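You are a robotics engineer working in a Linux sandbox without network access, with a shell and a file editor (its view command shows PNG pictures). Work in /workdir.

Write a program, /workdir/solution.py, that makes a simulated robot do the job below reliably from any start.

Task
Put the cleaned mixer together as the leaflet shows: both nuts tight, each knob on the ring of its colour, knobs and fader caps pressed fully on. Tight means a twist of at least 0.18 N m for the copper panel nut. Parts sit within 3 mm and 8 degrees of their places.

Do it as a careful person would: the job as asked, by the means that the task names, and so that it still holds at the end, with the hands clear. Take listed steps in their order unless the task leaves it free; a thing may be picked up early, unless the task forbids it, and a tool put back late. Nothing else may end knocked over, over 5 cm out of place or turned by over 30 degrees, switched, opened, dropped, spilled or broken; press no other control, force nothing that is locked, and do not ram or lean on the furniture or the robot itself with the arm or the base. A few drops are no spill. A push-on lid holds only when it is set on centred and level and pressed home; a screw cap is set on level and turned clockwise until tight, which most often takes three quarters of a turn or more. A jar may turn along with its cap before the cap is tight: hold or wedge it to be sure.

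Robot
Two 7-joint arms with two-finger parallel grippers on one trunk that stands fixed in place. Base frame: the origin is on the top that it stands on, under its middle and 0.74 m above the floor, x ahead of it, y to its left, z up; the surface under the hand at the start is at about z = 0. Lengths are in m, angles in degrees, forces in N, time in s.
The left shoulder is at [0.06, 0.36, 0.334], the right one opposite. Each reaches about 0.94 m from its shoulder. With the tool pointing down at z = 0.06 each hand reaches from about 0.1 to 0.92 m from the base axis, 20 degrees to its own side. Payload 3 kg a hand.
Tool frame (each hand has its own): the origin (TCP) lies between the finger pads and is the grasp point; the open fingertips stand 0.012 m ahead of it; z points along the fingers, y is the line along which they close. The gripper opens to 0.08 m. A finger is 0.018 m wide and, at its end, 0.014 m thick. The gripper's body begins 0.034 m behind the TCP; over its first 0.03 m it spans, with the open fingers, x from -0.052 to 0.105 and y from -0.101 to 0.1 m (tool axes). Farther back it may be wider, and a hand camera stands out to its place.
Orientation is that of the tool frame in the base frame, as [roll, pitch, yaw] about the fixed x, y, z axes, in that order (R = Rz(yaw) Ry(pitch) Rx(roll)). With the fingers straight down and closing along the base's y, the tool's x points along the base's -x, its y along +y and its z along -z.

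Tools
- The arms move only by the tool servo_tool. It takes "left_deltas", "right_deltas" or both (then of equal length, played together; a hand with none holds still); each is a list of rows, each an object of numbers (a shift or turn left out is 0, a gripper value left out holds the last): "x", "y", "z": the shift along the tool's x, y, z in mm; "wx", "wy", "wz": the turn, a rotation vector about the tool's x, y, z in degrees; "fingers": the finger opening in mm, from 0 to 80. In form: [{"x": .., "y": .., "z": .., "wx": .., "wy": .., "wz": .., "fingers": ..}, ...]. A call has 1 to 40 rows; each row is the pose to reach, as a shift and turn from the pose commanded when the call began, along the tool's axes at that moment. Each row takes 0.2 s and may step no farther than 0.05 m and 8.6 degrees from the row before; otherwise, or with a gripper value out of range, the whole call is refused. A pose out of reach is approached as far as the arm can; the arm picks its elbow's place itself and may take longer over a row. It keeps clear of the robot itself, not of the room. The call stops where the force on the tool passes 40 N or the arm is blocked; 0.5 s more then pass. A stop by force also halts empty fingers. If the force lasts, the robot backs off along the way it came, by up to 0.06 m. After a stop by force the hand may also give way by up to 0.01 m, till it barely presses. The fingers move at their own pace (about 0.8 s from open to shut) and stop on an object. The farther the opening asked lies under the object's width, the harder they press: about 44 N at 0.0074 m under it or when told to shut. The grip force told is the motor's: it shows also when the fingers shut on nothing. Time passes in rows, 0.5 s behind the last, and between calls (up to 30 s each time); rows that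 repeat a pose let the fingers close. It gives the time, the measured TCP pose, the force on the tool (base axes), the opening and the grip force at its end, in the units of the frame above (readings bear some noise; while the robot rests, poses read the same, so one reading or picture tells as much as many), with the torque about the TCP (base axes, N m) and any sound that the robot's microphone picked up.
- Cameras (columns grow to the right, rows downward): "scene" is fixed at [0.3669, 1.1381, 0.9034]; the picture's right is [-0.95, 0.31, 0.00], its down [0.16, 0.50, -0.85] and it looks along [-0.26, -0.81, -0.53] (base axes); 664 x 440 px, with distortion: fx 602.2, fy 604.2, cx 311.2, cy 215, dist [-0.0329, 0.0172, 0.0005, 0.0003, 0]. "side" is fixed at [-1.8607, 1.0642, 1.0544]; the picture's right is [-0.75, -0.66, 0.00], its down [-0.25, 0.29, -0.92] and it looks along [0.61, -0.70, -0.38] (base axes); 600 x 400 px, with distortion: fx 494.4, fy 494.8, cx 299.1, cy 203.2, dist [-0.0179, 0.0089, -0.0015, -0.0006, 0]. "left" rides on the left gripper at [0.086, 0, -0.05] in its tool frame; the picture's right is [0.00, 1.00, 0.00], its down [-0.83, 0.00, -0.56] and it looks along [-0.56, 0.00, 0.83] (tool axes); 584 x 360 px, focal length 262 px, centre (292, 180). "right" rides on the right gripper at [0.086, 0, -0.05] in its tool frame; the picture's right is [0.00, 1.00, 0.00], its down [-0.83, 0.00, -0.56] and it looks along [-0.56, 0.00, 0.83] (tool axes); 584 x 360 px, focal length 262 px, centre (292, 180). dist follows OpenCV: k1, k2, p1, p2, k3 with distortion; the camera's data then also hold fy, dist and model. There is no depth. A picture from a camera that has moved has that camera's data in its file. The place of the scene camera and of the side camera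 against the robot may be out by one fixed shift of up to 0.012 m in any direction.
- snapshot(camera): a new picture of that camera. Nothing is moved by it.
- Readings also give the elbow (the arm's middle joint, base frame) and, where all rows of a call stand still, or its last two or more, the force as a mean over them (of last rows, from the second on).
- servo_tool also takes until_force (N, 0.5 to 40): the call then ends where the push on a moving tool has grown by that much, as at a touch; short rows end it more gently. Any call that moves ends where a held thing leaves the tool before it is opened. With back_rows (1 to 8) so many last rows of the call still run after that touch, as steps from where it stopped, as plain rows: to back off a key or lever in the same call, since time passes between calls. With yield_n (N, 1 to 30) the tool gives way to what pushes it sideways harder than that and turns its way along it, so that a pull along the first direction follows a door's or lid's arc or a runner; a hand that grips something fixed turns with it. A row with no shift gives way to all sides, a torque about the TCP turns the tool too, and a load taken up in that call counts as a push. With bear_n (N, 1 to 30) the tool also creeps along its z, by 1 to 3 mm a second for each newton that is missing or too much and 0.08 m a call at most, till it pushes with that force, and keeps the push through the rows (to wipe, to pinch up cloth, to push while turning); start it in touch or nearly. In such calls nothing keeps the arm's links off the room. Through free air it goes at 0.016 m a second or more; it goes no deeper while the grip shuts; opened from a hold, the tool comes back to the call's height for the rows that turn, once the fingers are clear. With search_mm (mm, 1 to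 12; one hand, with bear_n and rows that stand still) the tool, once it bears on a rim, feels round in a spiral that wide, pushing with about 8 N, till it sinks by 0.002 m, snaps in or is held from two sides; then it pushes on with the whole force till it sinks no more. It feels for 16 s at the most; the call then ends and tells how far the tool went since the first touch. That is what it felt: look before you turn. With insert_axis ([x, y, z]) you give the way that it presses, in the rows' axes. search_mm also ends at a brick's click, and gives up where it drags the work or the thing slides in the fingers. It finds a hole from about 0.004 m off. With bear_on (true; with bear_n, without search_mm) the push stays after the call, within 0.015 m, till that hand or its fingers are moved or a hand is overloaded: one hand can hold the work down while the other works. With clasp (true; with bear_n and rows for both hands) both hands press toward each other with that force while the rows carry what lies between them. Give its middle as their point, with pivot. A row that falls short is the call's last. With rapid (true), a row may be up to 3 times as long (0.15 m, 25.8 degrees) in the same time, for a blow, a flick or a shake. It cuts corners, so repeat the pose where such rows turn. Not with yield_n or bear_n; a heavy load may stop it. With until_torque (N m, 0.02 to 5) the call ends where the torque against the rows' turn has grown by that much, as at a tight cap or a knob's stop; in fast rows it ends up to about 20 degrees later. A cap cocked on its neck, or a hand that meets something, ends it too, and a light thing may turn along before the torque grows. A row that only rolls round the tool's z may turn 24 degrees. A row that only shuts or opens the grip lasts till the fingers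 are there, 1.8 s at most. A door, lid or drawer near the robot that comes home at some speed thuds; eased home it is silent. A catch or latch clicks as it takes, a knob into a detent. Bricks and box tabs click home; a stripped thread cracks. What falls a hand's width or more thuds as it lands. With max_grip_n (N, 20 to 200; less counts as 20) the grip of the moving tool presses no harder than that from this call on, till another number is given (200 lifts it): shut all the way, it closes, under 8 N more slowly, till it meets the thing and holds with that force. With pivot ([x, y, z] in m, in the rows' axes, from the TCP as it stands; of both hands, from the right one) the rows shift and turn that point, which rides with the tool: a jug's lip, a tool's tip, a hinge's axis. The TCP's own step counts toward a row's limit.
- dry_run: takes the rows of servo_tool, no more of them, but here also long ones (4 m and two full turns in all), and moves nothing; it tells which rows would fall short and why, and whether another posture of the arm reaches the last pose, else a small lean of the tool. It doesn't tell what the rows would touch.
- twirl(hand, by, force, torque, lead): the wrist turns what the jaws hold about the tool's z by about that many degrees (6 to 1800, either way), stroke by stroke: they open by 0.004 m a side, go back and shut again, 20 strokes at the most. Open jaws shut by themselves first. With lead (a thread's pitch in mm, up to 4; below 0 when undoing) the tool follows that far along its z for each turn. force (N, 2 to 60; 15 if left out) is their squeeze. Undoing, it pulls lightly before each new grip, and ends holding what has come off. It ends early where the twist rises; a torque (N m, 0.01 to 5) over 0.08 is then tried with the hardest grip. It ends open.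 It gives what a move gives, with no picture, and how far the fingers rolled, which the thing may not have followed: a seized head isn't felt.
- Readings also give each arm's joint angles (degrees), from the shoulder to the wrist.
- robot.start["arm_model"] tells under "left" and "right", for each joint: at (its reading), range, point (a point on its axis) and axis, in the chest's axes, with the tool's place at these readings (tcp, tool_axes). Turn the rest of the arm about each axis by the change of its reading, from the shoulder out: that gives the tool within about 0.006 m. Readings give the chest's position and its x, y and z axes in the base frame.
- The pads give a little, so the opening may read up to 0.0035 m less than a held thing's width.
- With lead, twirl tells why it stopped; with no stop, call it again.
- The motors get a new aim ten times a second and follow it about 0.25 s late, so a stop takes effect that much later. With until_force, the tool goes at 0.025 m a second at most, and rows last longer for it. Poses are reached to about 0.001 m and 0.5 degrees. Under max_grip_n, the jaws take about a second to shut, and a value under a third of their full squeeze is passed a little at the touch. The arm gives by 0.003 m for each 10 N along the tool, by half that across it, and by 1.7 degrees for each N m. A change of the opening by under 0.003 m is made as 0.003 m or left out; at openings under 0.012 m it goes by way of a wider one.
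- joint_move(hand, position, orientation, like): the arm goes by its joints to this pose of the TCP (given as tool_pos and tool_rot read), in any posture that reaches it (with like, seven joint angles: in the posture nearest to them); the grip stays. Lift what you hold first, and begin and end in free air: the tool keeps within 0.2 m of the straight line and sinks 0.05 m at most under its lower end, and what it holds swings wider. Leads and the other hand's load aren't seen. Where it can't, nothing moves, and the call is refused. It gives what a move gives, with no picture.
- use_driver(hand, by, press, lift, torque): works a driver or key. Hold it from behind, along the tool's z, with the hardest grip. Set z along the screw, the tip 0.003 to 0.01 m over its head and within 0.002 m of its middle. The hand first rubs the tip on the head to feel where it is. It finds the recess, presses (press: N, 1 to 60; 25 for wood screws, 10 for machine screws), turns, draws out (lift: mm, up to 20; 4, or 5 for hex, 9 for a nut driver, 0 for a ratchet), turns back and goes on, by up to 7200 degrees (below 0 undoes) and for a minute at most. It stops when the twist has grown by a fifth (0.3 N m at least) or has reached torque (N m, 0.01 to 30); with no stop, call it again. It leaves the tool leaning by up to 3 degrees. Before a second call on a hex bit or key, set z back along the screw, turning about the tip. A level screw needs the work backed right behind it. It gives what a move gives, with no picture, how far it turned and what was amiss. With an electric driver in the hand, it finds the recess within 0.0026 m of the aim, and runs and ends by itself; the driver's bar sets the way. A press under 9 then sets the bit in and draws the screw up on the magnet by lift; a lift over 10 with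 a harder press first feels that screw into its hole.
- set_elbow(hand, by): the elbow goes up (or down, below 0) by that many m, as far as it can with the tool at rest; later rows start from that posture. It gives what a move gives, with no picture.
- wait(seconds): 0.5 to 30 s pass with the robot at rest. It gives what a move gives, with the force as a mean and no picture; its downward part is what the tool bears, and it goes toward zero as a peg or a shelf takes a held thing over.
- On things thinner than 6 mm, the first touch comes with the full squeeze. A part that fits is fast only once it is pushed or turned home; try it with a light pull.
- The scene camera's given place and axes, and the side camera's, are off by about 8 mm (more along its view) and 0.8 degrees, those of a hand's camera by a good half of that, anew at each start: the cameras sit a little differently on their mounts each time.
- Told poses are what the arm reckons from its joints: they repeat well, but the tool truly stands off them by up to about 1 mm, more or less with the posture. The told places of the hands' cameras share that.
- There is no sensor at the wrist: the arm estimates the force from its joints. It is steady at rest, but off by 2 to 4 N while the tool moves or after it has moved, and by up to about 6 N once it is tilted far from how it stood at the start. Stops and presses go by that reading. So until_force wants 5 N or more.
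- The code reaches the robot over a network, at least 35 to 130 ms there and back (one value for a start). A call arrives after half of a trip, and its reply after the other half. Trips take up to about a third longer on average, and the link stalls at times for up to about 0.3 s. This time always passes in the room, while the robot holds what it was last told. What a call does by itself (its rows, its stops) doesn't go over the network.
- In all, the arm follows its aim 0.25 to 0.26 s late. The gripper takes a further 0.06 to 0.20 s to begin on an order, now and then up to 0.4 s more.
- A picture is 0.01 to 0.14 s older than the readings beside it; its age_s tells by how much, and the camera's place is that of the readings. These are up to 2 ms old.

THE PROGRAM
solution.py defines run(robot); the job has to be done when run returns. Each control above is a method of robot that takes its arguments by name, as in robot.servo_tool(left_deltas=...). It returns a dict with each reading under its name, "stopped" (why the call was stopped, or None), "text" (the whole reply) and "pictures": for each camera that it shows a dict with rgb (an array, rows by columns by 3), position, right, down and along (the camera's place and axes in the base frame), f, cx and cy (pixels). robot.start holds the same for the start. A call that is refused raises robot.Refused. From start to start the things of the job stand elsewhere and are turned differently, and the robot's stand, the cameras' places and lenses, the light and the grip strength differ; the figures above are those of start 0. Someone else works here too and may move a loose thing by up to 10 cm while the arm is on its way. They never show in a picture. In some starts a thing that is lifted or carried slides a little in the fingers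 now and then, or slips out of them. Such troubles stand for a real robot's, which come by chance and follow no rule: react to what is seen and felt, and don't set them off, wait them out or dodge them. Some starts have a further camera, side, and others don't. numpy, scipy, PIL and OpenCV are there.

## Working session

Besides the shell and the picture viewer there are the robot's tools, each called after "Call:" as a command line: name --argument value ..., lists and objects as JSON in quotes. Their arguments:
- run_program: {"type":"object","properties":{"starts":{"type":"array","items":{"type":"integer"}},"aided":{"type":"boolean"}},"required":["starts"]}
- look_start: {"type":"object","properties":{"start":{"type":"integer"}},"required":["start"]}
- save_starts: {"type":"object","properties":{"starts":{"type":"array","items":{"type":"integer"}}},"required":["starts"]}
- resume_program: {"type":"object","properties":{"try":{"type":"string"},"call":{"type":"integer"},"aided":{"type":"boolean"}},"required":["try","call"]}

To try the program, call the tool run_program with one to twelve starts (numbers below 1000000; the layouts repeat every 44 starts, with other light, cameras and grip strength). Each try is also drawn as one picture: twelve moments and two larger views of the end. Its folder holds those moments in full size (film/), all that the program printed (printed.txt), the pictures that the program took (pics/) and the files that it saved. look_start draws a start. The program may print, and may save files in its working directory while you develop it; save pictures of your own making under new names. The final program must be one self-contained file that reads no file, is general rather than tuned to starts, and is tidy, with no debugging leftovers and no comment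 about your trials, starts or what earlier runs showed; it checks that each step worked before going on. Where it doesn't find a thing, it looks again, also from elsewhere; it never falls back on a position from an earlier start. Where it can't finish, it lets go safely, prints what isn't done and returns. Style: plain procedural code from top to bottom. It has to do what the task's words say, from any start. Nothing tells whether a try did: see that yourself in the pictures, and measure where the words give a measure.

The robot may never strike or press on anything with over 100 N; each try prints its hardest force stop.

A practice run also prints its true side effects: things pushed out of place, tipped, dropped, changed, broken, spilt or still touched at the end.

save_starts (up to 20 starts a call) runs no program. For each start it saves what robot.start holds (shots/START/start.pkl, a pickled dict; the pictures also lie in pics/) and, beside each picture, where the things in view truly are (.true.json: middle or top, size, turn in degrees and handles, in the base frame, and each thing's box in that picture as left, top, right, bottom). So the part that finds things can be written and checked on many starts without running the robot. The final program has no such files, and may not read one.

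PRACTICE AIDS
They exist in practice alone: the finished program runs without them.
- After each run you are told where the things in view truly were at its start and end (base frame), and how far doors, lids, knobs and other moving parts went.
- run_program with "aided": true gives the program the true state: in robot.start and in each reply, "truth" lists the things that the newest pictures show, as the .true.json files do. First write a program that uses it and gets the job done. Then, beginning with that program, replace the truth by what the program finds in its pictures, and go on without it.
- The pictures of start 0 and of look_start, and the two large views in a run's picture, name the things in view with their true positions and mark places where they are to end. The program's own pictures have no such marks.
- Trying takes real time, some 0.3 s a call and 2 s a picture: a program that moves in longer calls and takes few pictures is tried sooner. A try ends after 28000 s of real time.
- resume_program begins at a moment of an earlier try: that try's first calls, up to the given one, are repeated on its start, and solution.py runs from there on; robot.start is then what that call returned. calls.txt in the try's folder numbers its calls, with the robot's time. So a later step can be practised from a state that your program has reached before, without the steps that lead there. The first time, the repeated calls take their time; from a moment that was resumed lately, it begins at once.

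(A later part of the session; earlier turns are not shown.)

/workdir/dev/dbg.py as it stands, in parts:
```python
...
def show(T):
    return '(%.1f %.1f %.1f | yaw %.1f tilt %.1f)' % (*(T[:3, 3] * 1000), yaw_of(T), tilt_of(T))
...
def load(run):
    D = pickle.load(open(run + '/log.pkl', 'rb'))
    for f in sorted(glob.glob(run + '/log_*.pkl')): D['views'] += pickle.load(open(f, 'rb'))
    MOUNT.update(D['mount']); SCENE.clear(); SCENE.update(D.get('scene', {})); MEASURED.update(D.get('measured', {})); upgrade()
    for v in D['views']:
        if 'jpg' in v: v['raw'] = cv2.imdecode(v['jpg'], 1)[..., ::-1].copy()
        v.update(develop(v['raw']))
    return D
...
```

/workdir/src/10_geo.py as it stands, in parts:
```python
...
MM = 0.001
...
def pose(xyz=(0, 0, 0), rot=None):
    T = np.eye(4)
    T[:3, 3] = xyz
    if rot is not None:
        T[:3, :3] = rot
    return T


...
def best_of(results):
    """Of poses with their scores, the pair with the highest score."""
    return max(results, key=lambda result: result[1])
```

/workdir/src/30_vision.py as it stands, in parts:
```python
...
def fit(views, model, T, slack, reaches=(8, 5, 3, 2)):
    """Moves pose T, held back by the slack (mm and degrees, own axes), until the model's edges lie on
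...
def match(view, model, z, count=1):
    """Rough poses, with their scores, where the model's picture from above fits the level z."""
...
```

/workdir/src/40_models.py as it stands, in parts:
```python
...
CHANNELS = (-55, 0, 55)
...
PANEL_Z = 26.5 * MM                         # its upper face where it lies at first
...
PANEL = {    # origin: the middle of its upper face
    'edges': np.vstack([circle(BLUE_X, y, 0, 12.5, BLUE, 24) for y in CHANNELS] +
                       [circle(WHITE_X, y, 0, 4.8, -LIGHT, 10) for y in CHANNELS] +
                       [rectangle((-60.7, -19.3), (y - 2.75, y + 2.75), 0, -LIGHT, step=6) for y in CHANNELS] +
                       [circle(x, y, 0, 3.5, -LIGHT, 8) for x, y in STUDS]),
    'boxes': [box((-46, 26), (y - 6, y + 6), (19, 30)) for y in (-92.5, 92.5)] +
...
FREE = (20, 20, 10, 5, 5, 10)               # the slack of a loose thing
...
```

View /tmp/p.png

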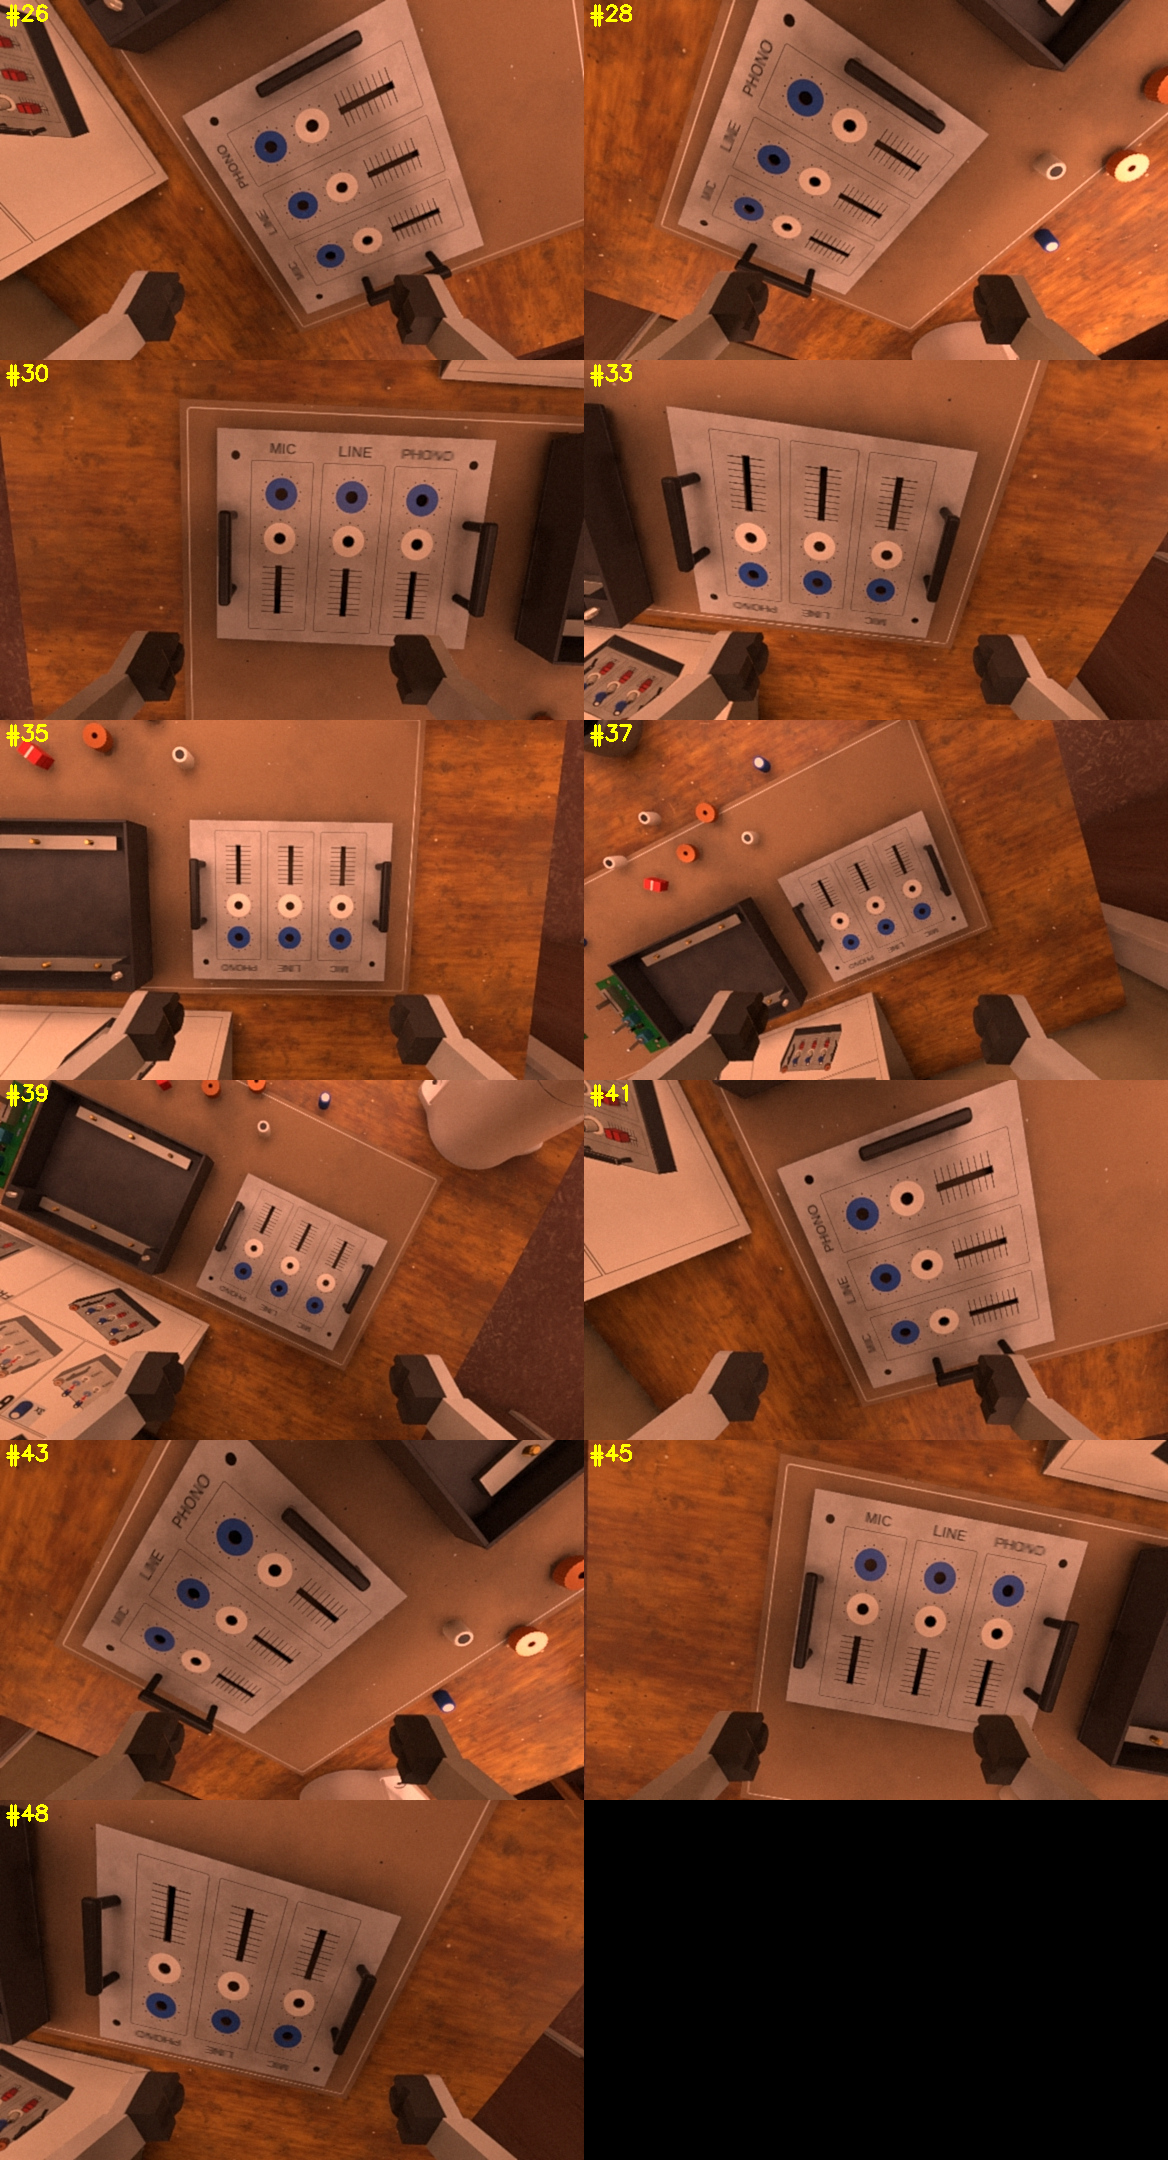

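```bash
cd /workdir && cat src/50_parts.py; cat dev/dbg.py; ls shots | tr '\n' ' '; grep -n "tint\|'rgb'\|'light'" src/*.py | grep -v "^src/40\|^src/50"
```

```text
# ------------------------------------------------------------------ the small parts
# A skin has one row per surface point: place (3), normal (3), area, and what it shows: 0 body, 1 mark, 2 slot.
# The origin is the middle of the part and z points to its top.

def lathe(profile, step=1.2):
    """Skin of a round part from its outline: (radius, height, mark) from the top's middle to the bottom's."""
    rows = []
    for (r0, z0, mark), (r1, z1, _) in zip(profile, profile[1:]):
        length = np.hypot(r1 - r0, z1 - z0)
        bands = max(1, round(length / step))
        for s in (np.arange(bands) + 0.5) / bands:
            r, z = r0 + s * (r1 - r0), z0 + s * (z1 - z0)
            count = max(4, round(2 * np.pi * r / step))
            for a in (np.arange(count) + s * bands / 2) * 2 * np.pi / count:
                out, up = (z0 - z1) / length, (r1 - r0) / length
                rows.append([r * np.cos(a), r * np.sin(a), z, out * np.cos(a), out * np.sin(a), up,
                             2 * np.pi * r / count * length / bands, mark])
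    return np.array(rows) * [MM, MM, MM, 1, 1, 1, 1, 1]


def brick(size, step=1.15):
    """Skin of a box with a stripe across its top and a slot in its bottom."""
    rows = []
    for k in range(3):
        u, v = (np.linspace(-n / 2, n / 2, 2 * round(n / step) + 1)[1::2] for n in (size[k - 2], size[k - 1]))
        area = (u[1] - u[0]) * (v[1] - v[0])
        for side, a, b in product((-1, 1), u, v):
            shows = 0 if k < 2 else abs(a) < 1.5 if side > 0 else 2 * (abs(a) < 4 and abs(b) < 1.3)
            rows.append(np.r_[np.roll([side * size[k] / 2, a, b], k) * MM, side * np.eye(3)[k], area, shows])
    return np.array(rows)


NAMES = {'nut': 'nut', 'blue': 'blue knob', 'white': 'white knob', 'cap': 'fader cap'}
SMALL_STEPS = [('nut', stud) for stud in STUDS] + \
              [(kind, (x, y)) for kind, x in (('blue', BLUE_X), ('white', WHITE_X), ('cap', LEVER_X)) for y in CHANNELS]
KNOB_SKIN = lathe([(0, 9, 1), (5, 9, 0), (7.8, 9, 0), (8.4, -9, 0), (0, -9, 0)])
SKIN = {'nut': lathe([(0, 7, 1), (2.8, 7, 0), (11.8, 7, 0), (11.8, -3, 0), (6, -7, 0), (2.8, -7, 1), (0, -7, 0)], 1.4),
        'blue': KNOB_SKIN, 'white': KNOB_SKIN, 'cap': brick((22, 14, 15))}
SIZE = {kind: np.array(size) * MM for kind, size in
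        {'nut': (24, 24, 14), 'blue': (17, 17, 18), 'white': (17, 17, 18), 'cap': (22, 14, 15)}.items()}
BODY = {'card': [corners(b) for b in CARD_BODY], 'panel': [corners(b) for b in PANEL_BODY],
        **{kind: [skin[::3, :3]] for kind, skin in SKIN.items()}}
MARK = {kind: {'edges': edges, 'boxes': []} for kind, edges in {       # the outline of what each part has on its top
    'nut': circle(0, 0, 7, 3, -LIGHT, 14), 'blue': circle(0, 0, 9, 5, np.array([1, 0, 0]), 16),
    'white': circle(0, 0, 9, -5.1, LIGHT, 28, wall=-1),
    'cap': rectangle((-1, 1), (-7, 7), 7.5, np.array([0, 0.5, 0.5]), step=2)}.items()}
NUT_FACES = {       # a nut's hole and rim, upright and upside down
    angle: {'edges': np.vstack([MARK['nut']['edges'], circle(0, 0, z, 11.7, (1, -0.5, -0.5), 20)]), 'boxes': []}
    for angle, z in ((0, 7), (180, 3))}
CHANCE = np.random.default_rng(0)


def hues(rgb):
    """Per kind of part, how much each pixel has its colour, with the least that counts."""
    light = np.log(rgb + 6)
    red, yellow = light[..., 0] - light[..., 1], light[..., 1] - light[..., 2]
    glare = ramp(rgb.mean(-1), 155, 190) * ramp(yellow, 0.03, 0.09)
    return {'nut': (np.maximum(np.minimum(red - 0.3 * yellow, 0.8 * yellow + 0.05), 0.32 * glare), 0.2),
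            'cap': (np.minimum(red - yellow, red + 0.15), 0.25),
            'blue': (np.minimum(-yellow, 0.8 * (red - yellow) + 0.3), 0.15),
            'white': (-np.abs(red + yellow - 0.03) - 0.5 * np.abs(red - yellow), -0.25)}


def pixel_rays(view, pixels, depth):
    uv = (pixels - view['centre']) / view['f']
    return apply(eye(view), np.concatenate([uv, np.ones(uv.shape[:-1] + (1,))], -1) * depth)


def accounted_for(view, pixels):
    """Which of the pixels show the panel's coloured rings or a small part that is fitted already."""
    mask = np.zeros(view['rgb'].shape[:2], np.float32)
    rings = [circle(x, y, 0, 14, LIGHT, 16)[:, :3] for x in (BLUE_X, WHITE_X) for y in CHANNELS]
    shapes = [apply(SCENE['panel']['pose'], ring) for ring in rings]
    shapes += [apply(part['pose'], 1.15 * BODY[part['kind']][0]) for part in SCENE['fitted'] if part['kind'] in SKIN]
    for points in shapes:
        if apply(inv(eye(view)), points)[:, 2].min() > 0.02:
            cv2.fillConvexPoly(mask, cv2.convexHull(np.int32(np.round(project(view, points)))), 1)
    return sample(mask, pixels) > 0.5


def evidence(view, kind, centre):
    """How much each pixel round a part speaks for its body, its mark and its slot, and whether it counts."""
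    depth = apply(inv(eye(view)), centre)[2]
    scale = view['f'] / max(depth, 0.05) * MM
    half = int(32 * scale)
    corner = np.round(project(view, centre)) - half
    pixels = corner + np.stack(np.meshgrid(*[np.arange(2 * half + 1)] * 2), -1)
    seen = visible(view, pixel_rays(view, pixels.reshape(-1, 2), depth)).reshape(pixels.shape[:2])
    seen &= ~accounted_for(view, pixels)
    if centre[2] < BOARD_Z + 3 * MM:        # on the table, the board's edge may hide some of it
        ends = pixel_rays(view, pixels.reshape(-1, 2), depth - 8 * MM)
        rays = apply(inv(SCENE['board']), np.vstack([eye(view)[:3, 3], ends]))
        seen &= ~screened(rays[0], rays[1:], FIXTURES['board']).reshape(seen.shape)
    radius = norm(pixels - corner - half) / scale
    if seen[radius < 12].mean() < 0.35 or not seen[radius > 20].any():
        return None
    rgb = sample(view['rgb'], pixels)
    hue, least = hues(rgb)[kind]
    inside, outside = np.percentile(hue[seen & (radius < 12)], 80), np.percentile(hue[seen & (radius > 20)], 65)
    middle = np.clip(0.5 * (inside + outside), least - 0.15, least + 0.2)
    own = ramp(hue, *(middle + np.array([-1, 1]) * np.clip(0.25 * (inside - outside), 0.025, 0.1)))
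    shine = rgb.min(-1) if kind in ('blue', 'cap') else rgb.mean(-1)
    core = seen & (radius < 12) & (own > 0.5)
    level = np.percentile(shine[core], 70 if kind == 'white' else 50) if core.any() else 100
    slot = np.zeros_like(own)
    if kind in ('blue', 'cap'):
        wide, narrow = np.ones((int(7 * scale) | 1,) * 2), np.ones((int(4.5 * scale) + 1 | 1,) * 2)
        near = cv2.blur(own, wide.shape)
        if kind == 'cap':       # its stripe and slot are narrow, unlike a face in the light or in the shade
            level = np.maximum(level, cv2.morphologyEx(shine, cv2.MORPH_OPEN, narrow))
            filled = cv2.morphologyEx(rgb[..., 0], cv2.MORPH_CLOSE, narrow)
            slot = ramp(rgb[..., 0] / (filled + 1), 0.85, 0.65) * ramp(near, 0.5, 0.6)
        mark = ramp(shine / (level + 8), 1.25, 1.9) * ramp(cv2.dilate(near, wide), 0.2, 0.4)
        mark *= ramp(rgb[..., 2] / (rgb[..., 1] + 0.01), 0.8, 0.9)
    else:
        mark = ramp(shine / level, 0.75, 0.5) * (ramp(hue, -0.6, -0.35) if kind == 'white' else 1)
    body = own if kind == 'nut' else own * (1 - mark) * (1 - slot)
    maps = np.dstack([2 * body - 1, 3 * mark - 1.5, 3 * slot - 1, np.ones_like(own)]) * seen[..., None]
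    return {'corner': corner, 'maps': np.float32(maps), 'seen': seen, 'depth': depth, 'view': view}


def cover(patch, skin, places, turns):
    """For many poses at once: the evidence under the part's image, and the most that it could be."""
    view = patch['view']
    camera = inv(eye(view))
    R, t = np.float32(camera[:3, :3] @ turns).transpose(0, 2, 1), np.float32(apply(camera, places))[:, None]
    skin = np.float32(skin)
    points, normals = skin[:, :3] @ R + t, skin[:, 3:6] @ R
    depth = points[..., 2]
    area = np.maximum(-(points * normals).sum(-1), 0) * skin[:, 6] * (patch['depth'] ** 2 / depth ** 3)
    pixels = points[..., :2] / depth[..., None] * view['f'] + np.float32(view['centre'] - patch['corner'])
    values, total = sample(patch['maps'], pixels), skin[:, 6].sum() / 4
    shown = values[:, np.arange(len(skin)), np.int32(skin[:, 7])]
    return (area * shown).sum(1) / total, (area * values[..., 3]).sum(1) / total


def lean(kind, turns):
    """How far (degrees) the part leans from the nearest way in which it can lie flat."""
    up = np.abs(turns[..., 2, :])
    flat = up.max(-1) if kind == 'cap' else np.maximum(up[..., 2], norm(up[..., :2]))
    return np.degrees(np.arccos(np.clip(flat, 0, 1)))


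def improve(score, T, spread, rounds, count):
    """Random search round the pose, with a spread (mm and degrees, base axes) that narrows from round to round."""
    place, rot = T[:3, 3], T[:3, :3]
    for k in range(rounds):
        steps = CHANCE.normal(size=(count, 6)) * np.r_[np.multiply(spread[:3], MM), np.radians(spread[3:])] * 0.78 ** k
        steps[0] = 0
        step = steps[np.argsort(-score(place + steps[:, :3], spin(steps[:, 3:]) @ rot))[:max(2, count // 12)]].mean(0)
        place, rot = place + step[:3], spin(step[3:]) @ rot
    return score(place[None], rot[None])[0], pose(place, rot)


def ways_to_lie(kind):
    if kind == 'cap':
        faces = (('x', 0, 180), ('x', 180, 180), ('x', 90, 360), ('y', 90, 360))
        return [turn('z', yaw) @ turn(axis, angle) for axis, angle, span in faces for yaw in range(0, span, 45)]
    return [np.eye(3), turn('x', 180)] + [turn('z', yaw) @ turn('x', 90) for yaw in range(0, 360, 45)]


def agreement(view, part):
    """How well the part stands out at its pose in the view (up to 1), or None if the view doesn't show the place."""
    T, skin = part['pose'], SKIN[part['kind']]
    patch = evidence(view, part['kind'], T[:3, 3])
    if patch is None:
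        return None
    found, most = cover(patch, skin, T[None, :3, 3], T[None, :3, :3])
    outside = np.ones(patch['seen'].shape, np.uint8)
    pixels = project(view, apply(T, skin[:, :3])) - patch['corner']
    cv2.fillConvexPoly(outside, cv2.convexHull(np.int32(np.round(pixels))), 0)
    away = cv2.distanceTransform(outside, cv2.DIST_L2, 3) * patch['depth'] / view['f']
    ring = (away > 2.5 * MM) & (away < 10 * MM) & patch['seen']
    return found[0] / most[0] - 0.75 * (patch['maps'][ring, 0].mean() + 1) if most[0] > 0.3 and ring.any() else None


def fit_part(part, views, heights):
    """Finds how a loose part lies, from the views that show it."""
    kind, skin, centre = part['kind'], SKIN[part['kind']], part['pose'][:3, 3]
    patches = sorted(filter(None, (evidence(view, kind, centre) for view in views)), key=lambda p: p['depth'])[:3]
    if not patches:
        return
    weights = np.array([p['depth'] ** -2 for p in patches])
    bed = np.minimum(cv2.erode(heights, np.ones((17, 17))), BOARD_Z)

    def gaps(places, turns):
        return headroom(heights, skin[::5, :3] @ turns.transpose(0, 2, 1) + places[:, None])

    def score(places, turns, every=1):
        seen = sum(w * cover(p, skin[::every], places, turns)[0] for w, p in zip(weights, patches)) / weights.sum()
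        sunk = np.maximum(ground(bed, places) + SIZE[kind].min() / 2 - 1.5 * MM - places[:, 2], 0) / MM
        as_left = part.get('handled', False) * (turns[..., 2] @ part['pose'][:3, 2] > 0.7)
        afloat = np.minimum(np.abs(gaps(places, turns)) / MM, 4)
        return seen + 0.03 * as_left - 0.012 * afloat - 0.1 * sunk - 0.004 * np.minimum(lean(kind, turns), 12)

    floor = ground(heights, centre)
    starts = [pose((*centre[:2], floor - (skin[:, :3] @ rot[2]).min()), rot) for rot in ways_to_lie(kind)]
    rough = [improve(lambda p, r: score(p, r, 3), T, (3, 3, 1, 3, 3, 16), 5, 30) for T in starts + [part['pose']]]
    rough.sort(key=lambda r: -r[0])
    spreads = ((1, 1, 1, 2, 2, 8), (2, 2, 3, 16, 16, 12))
    fine = [improve(score, T, spread, 12, 48) for _, T in rough[:3] for spread in spreads]
    T = max(fine, key=lambda r: r[0])[1]
    alike = [T @ pose(rot=turn('x', angle)) for angle in range(0, 360, 90 if kind == 'cap' else 180)]
    T = max((improve(score, T, (0.7, 0.7, 0.7, 4, 4, 4), 8, 48) for T in alike), key=lambda r: r[0])[1]
    if lean(kind, T[:3, :3]) < 7:
        T = squared(kind, T, UP)
        sink = gaps(T[None, :3, 3], T[None, :3, :3])[0]
        if abs(sink) < 4 * MM:
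            T = improve(score, raised(T, -sink), (0.8, 0.8, 0, 0, 0, 3), 8, 36)[1]
    part['pose'] = T


def squared(kind, T, direction):
    """The part turned by the least angle that makes it lie flat against a face that looks in the direction."""
    own = direction @ T[:3, :3]
    if kind == 'cap' or abs(own[2]) > 0.7:
        axis = np.eye(3)[np.argmax(np.abs(own))] * np.sign(own[np.argmax(np.abs(own))])
    else:
        axis = unit(own * (1, 1, 0))
    return pose(T[:3, 3], spin(swing(T[:3, :3] @ axis, direction)) @ T[:3, :3])


def spots(view, kind, z):
    """Places on the level z where a patch of the kind's colour and size stands out, with how well it does."""
    cell = 1.5 * MM
    middle = on_level(view, view['centre'], z)
    xs, ys = (middle[i] + np.arange(-230, 231) * cell for i in (0, 1))
    places = np.stack(np.broadcast_arrays(xs[None], ys[:, None], z), -1)
    pixels = project(view, places)
    hue, least = hues(sample(view['rgb'], pixels))[kind]
    seen = visible(view, places[::3, ::3].reshape(-1, 3)).reshape(154, 154)
    seen = cv2.erode(cv2.resize(np.float32(seen), hue.shape), np.ones((9, 9))) > 0.99
    around = cv2.blur(np.float32(hue), (41, 41))
    own = ramp(hue, least - 0.03, least + 0.03) * ramp(hue - around, 0.02, 0.08) * ~accounted_for(view, pixels)
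    radius = norm(np.stack(np.meshgrid(*[np.arange(-17, 18)] * 2), -1)) * cell
    core, ring = radius < 0.45 * SIZE[kind][:2].mean(), (radius > 0.019) & (radius < 0.025)
    score = cv2.filter2D(np.float32(own), -1, np.float32(core / core.sum() - 1.5 * ring / ring.sum())) * seen
    score = cv2.GaussianBlur(np.float32(score), (0, 0), 1)
    peaks = (score == cv2.dilate(score, np.ones((17, 17)))) & (score > 0.35)
    return sorted(zip(score[peaks], places[peaks]), key=lambda s: -s[0])
import pickle, time, base64, zlib, traceback
np.set_printoptions(precision=2, suppress=True, linewidth=200)
LOG = []
OUT = []
DBG = {'calls': 0, 'truth': None}
class Proxy:
    def __init__(self, robot):
        self._r = robot; self.start = robot.start; self.Refused = robot.Refused
    def __getattr__(self, name):
        f = getattr(self._r, name)
        def g(**kw):
            DBG['calls'] += 1
            try:
                r = f(**kw)
            except self.Refused as e:
                note('  REFUSED', name, str(e)[:300]); raise
            if r.get('truth'): DBG['truth'] = r['truth']
            if name not in ('snapshot', 'servo_tool', 'dry_run'):
                NOW.update(r); h = kw.get('hand', 'left')
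                note('  ' + name, {k: (np.round(v, 3).tolist() if k in ('position', 'orientation', 'like') else v) for k, v in kw.items() if k not in ('orientation', 'like')}, 'stopped:', r['stopped'], 'pos', np.array(r[h + '_tool_pos']) * 1000, 'F', r[h + '_ft_force'], 'M', r[h + '_moment'], 'w', r[h + '_gripper_width'], 'q', r[h + '_joint angles'], extra_text(r))
            return r
        return g
def begin(robot):
    OUT[:] = [open('notes.txt', 'w')]
    DBG['truth'] = DBG['truth0'] = robot.start.get('truth')
    if robot.start.get('clock', 0) > 1 and STATE: restore(STATE)
    return Proxy(robot)
TAG = ['']
def note(*a):
    if OUT:
        print('[%6.1f #%d]' % (NOW.get('clock', 0), DBG['calls']), *a, file=OUT[0], flush=True)
    else:
        print(*a)
def extra_text(reply):
    return ' | '.join([l for l in reply['text'].split('\n') if l.split(':')[0] not in KNOWN and 'joints allow' not in l and 'stops so far' not in l and 'mean force' not in l and l != reply['stopped']])[:500]
def trace(rows, options, reply):
    if reply['stopped'] or set(options) - {'until_force', 'max_grip_n'} or DBG.get('verbose') or list(rows.values())[0][-1].get('wz', 0) > 30 and 'x' not in list(rows.values())[0][-1]:
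        h = list(rows)[0]
        note('  servo', list(rows), len(rows[h]), options, 'stopped:', short(reply['stopped']), 'pos', np.array(reply[h + '_tool_pos']) * 1000, 'F', reply[h + '_ft_force'], 'M', reply[h + '_moment'], 'w', reply[h + '_gripper_width'], reply[h + '_gripper_force'])
    if extra_text(reply): note('   text:', extra_text(reply))
KNOWN = {'head pan, tilt', 'clock', 'chest position', 'chest axes', 'truth'} | {h + k for h in ('left', 'right') for k in ('_tool_pos', '_tool_rot', '_ft_force', '_moment', '_gripper_width', '_gripper_force', '_joint angles', '_elbow')}
def record(view, pic):
    d = {k: v for k, v in view.items() if k not in ('rgb', 'light')}
    d.update(jpg=cv2.imencode('.jpg', np.asarray(pic['rgb'])[..., ::-1], [cv2.IMWRITE_JPEG_QUALITY, 97, cv2.IMWRITE_JPEG_SAMPLING_FACTOR, cv2.IMWRITE_JPEG_SAMPLING_FACTOR_444])[1], tag=TAG[0], clock=NOW.get('clock'), mount=MOUNT.get(view['hand']), truth=DBG['truth'], q=NOW[view['hand'] + '_joint angles'], call=DBG['calls'])
    view['id'] = d['id'] = len(LOG)
    LOG.append(d)
def dump(**extra):
    pickle.dump(dict(views=LOG[:40], mount=dict(MOUNT), scene=slim(), measured=MEASURED, **extra), open('log.pkl', 'wb'))
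    for k in range(40, len(LOG), 40): pickle.dump(LOG[k:k + 40], open('log_%03d.pkl' % k, 'wb'))
def checkpoint(name):
    if any(abs(DBG['calls'] - c) < 1 for c in DBG.setdefault('cps', [])) and name in ('cards', 'panel'): return
    DBG['cps'].append(DBG['calls'])
    note('CHECKPOINT', name)
    pickle.dump(dict(mount=dict(MOUNT), scene=slim(), measured=MEASURED, calls=DBG['calls'], now={k: v for k, v in NOW.items() if k not in ('pictures', 'text')}, truth0=DBG['truth0']), open('cp_%s.pkl' % name, 'wb'))
def restore(blob):
    d = pickle.loads(zlib.decompress(base64.b64decode(blob)))
    MOUNT.update(d['mount']); SCENE.update(d['scene']); MEASURED.update(d.get('measured', {})); DBG['calls'] = d['calls']; DBG['truth0'] = d['truth0']
    for k, v in d['now'].items(): NOW.setdefault(k, v)
    upgrade()
def upgrade():
    SCENE.setdefault('ghosts', [])
    if 'board' not in SCENE and 'case' in SCENE:
        SCENE['board'] = SCENE['case']
        for h in HANDS:
            if (h, 'case') in MEASURED: MEASURED[h] = MEASURED[h, 'case']
        for c, y in zip([t for t in SCENE['fitted'] if t['kind'] == 'card'], (55, 0, -55)): c['place'] = (0, y)
        if gap(SCENE['panel']['pose'], SCENE['case'])[0] < 0.04: note_fitted(SCENE['panel'], (0, 0))
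def show(T):
    return '(%.1f %.1f %.1f | yaw %.1f tilt %.1f)' % (*(T[:3, 3] * 1000), yaw_of(T), tilt_of(T))
def truth_near(name, xyz):
    ts = [t for t in DBG['truth'] or [] if name in t['name']]
    if not ts: return None
    t = min(ts, key=lambda t: norm(np.array(t['centre']) - xyz))
    return t['centre'], t['yaw'], t['tilt']
def load(run):
    D = pickle.load(open(run + '/log.pkl', 'rb'))
    for f in sorted(glob.glob(run + '/log_*.pkl')): D['views'] += pickle.load(open(f, 'rb'))
    MOUNT.update(D['mount']); SCENE.clear(); SCENE.update(D.get('scene', {})); MEASURED.update(D.get('measured', {})); upgrade()
    for v in D['views']:
        if 'jpg' in v: v['raw'] = cv2.imdecode(v['jpg'], 1)[..., ::-1].copy()
        v.update(develop(v['raw']))
    return D
def short(s):
    return s and s.split('; the commanded')[0].replace('the force on the tool changed by as much as was asked', 'touch').replace('stopped in ', '')

def slim():
    return {k: [dict(t, views=[]) if isinstance(t, dict) and t.get('views') else t for t in v] if isinstance(v, list) else v for k, v in SCENE.items()}
def describe(T):
    ln, roll = lean_and_roll(T)
    return '(%.0f %.0f %.1f yaw %.0f pitch %.0f)' % (*(T[:3, 3] * 1000), roll, np.degrees(ln @ turn('z', roll)[:, 1]))
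TRUE_NAME = {'nut': 'panel nut', 'blue': 'blue knob', 'white': 'white knob', 'cap': 'fader cap', 'card': 'card', 'panel': 'mixer panel'}
def check(kind, T):
    c = apply(T, {'card': (0, 0, 0.0175), 'panel': (0, 0, 0.0135)}.get(kind, (0, 0, 0)))
    t = truth_near(TRUE_NAME[kind], c)
    return '' if t is None else 'TRUE-est %s tilt %d/%d%s' % (np.round((np.array(t[0]) - c) * 1000, 1), t[2], tilt_of(T), ' dyaw %.0f' % wrap(t[1] + 90 - yaw_of(T), 180) if kind in ('card', 'panel', 'cap') else '')
0 1 10 11 12 13 14 15 16 17 18 19 2 3 4 5 6 7 8 9 src/30_vision.py:19:    return {'rgb': cv2.GaussianBlur(raw, (0, 0), 0.6), 'light': cv2.GaussianBlur((raw / 140) ** 1.5 * 140, (0, 0), 0.6)}
src/30_vision.py:26:            'centre': np.array([pic['cx'], pic['cy']]) - 0.5, 'opening': opening(hand), **develop(pic['rgb'])}
src/30_vision.py:55:    return ((pixels > margin) & (pixels < np.array(view['rgb'].shape[1::-1]) - 1 - margin)).all(-1)
src/30_vision.py:133:    profiles = (sample(view['light'], at[:, None] + across[:, None] * offsets[:, None]) * colours[:, None]).sum(2)
src/30_vision.py:169:    image = model['channels'](sample(cv2.GaussianBlur(view['rgb'], (0, 0), 1), pixels)).astype(np.float32)
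```

```bash
cd /workdir && cat > /tmp/a.py <<'E'
exec(open('/workdir/dev/lib.py').read())
D=load('runs/041_start106')
for v in D['views'][:16]:
    r,s=match(v,PANEL,PANEL_Z)[0]
    T,sh=best_of(fit([v], PANEL, r @ pose((0, y * MM, 0)), FREE, (6, 4, 3, 2, 2)) for y in CHANNELS)
    print(v['call'],v['hand'],round(float(s),2),round(sh,2),show(T))
E
python3 /tmp/a.py; nproc; df -h . | tail -1
```

```text
3 left 0.86 1.0 (359.9 210.1 26.9 | yaw 0.1 tilt 0.3)
4 right 0.26 0.35 (634.3 -102.2 39.0 | yaw 33.7 tilt 10.5)
8 left 0.91 1.0 (359.9 210.1 26.5 | yaw 0.1 tilt 0.1)
10 left 0.92 1.0 (359.9 210.1 26.4 | yaw 0.1 tilt 0.0)
12 left 0.91 1.0 (359.9 210.1 26.4 | yaw 0.1 tilt 0.0)
15 left 0.96 1.0 (359.9 210.1 26.5 | yaw 0.0 tilt 0.2)
17 left 0.3 0.16 (333.3 -214.3 25.3 | yaw -5.5 tilt 3.1)
19 left 0.63 1.0 (359.6 210.1 26.6 | yaw -0.1 tilt 0.3)
26 right 0.35 1.0 (363.5 211.9 28.1 | yaw -0.6 tilt 0.4)
28 right 0.31 1.0 (360.9 213.1 27.9 | yaw -0.6 tilt 0.4)
30 right 0.33 1.0 (356.5 212.0 27.0 | yaw -0.7 tilt 0.4)
33 right 0.36 1.0 (362.8 208.0 27.7 | yaw -0.6 tilt 0.4)
35 right 0.32 1.0 (363.5 208.1 27.2 | yaw -0.6 tilt 0.2)
37 right 0.3 0.32 (281.5 206.8 29.2 | yaw -179.3 tilt 2.0)
39 right 0.3 0.29 (283.0 209.5 31.0 | yaw -178.9 tilt 5.3)
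41 right 0.33 1.0 (363.4 212.6 28.0 | yaw -0.6 tilt 0.4)
2
/dev/vda        252G  3.8G   78G   5% /
```

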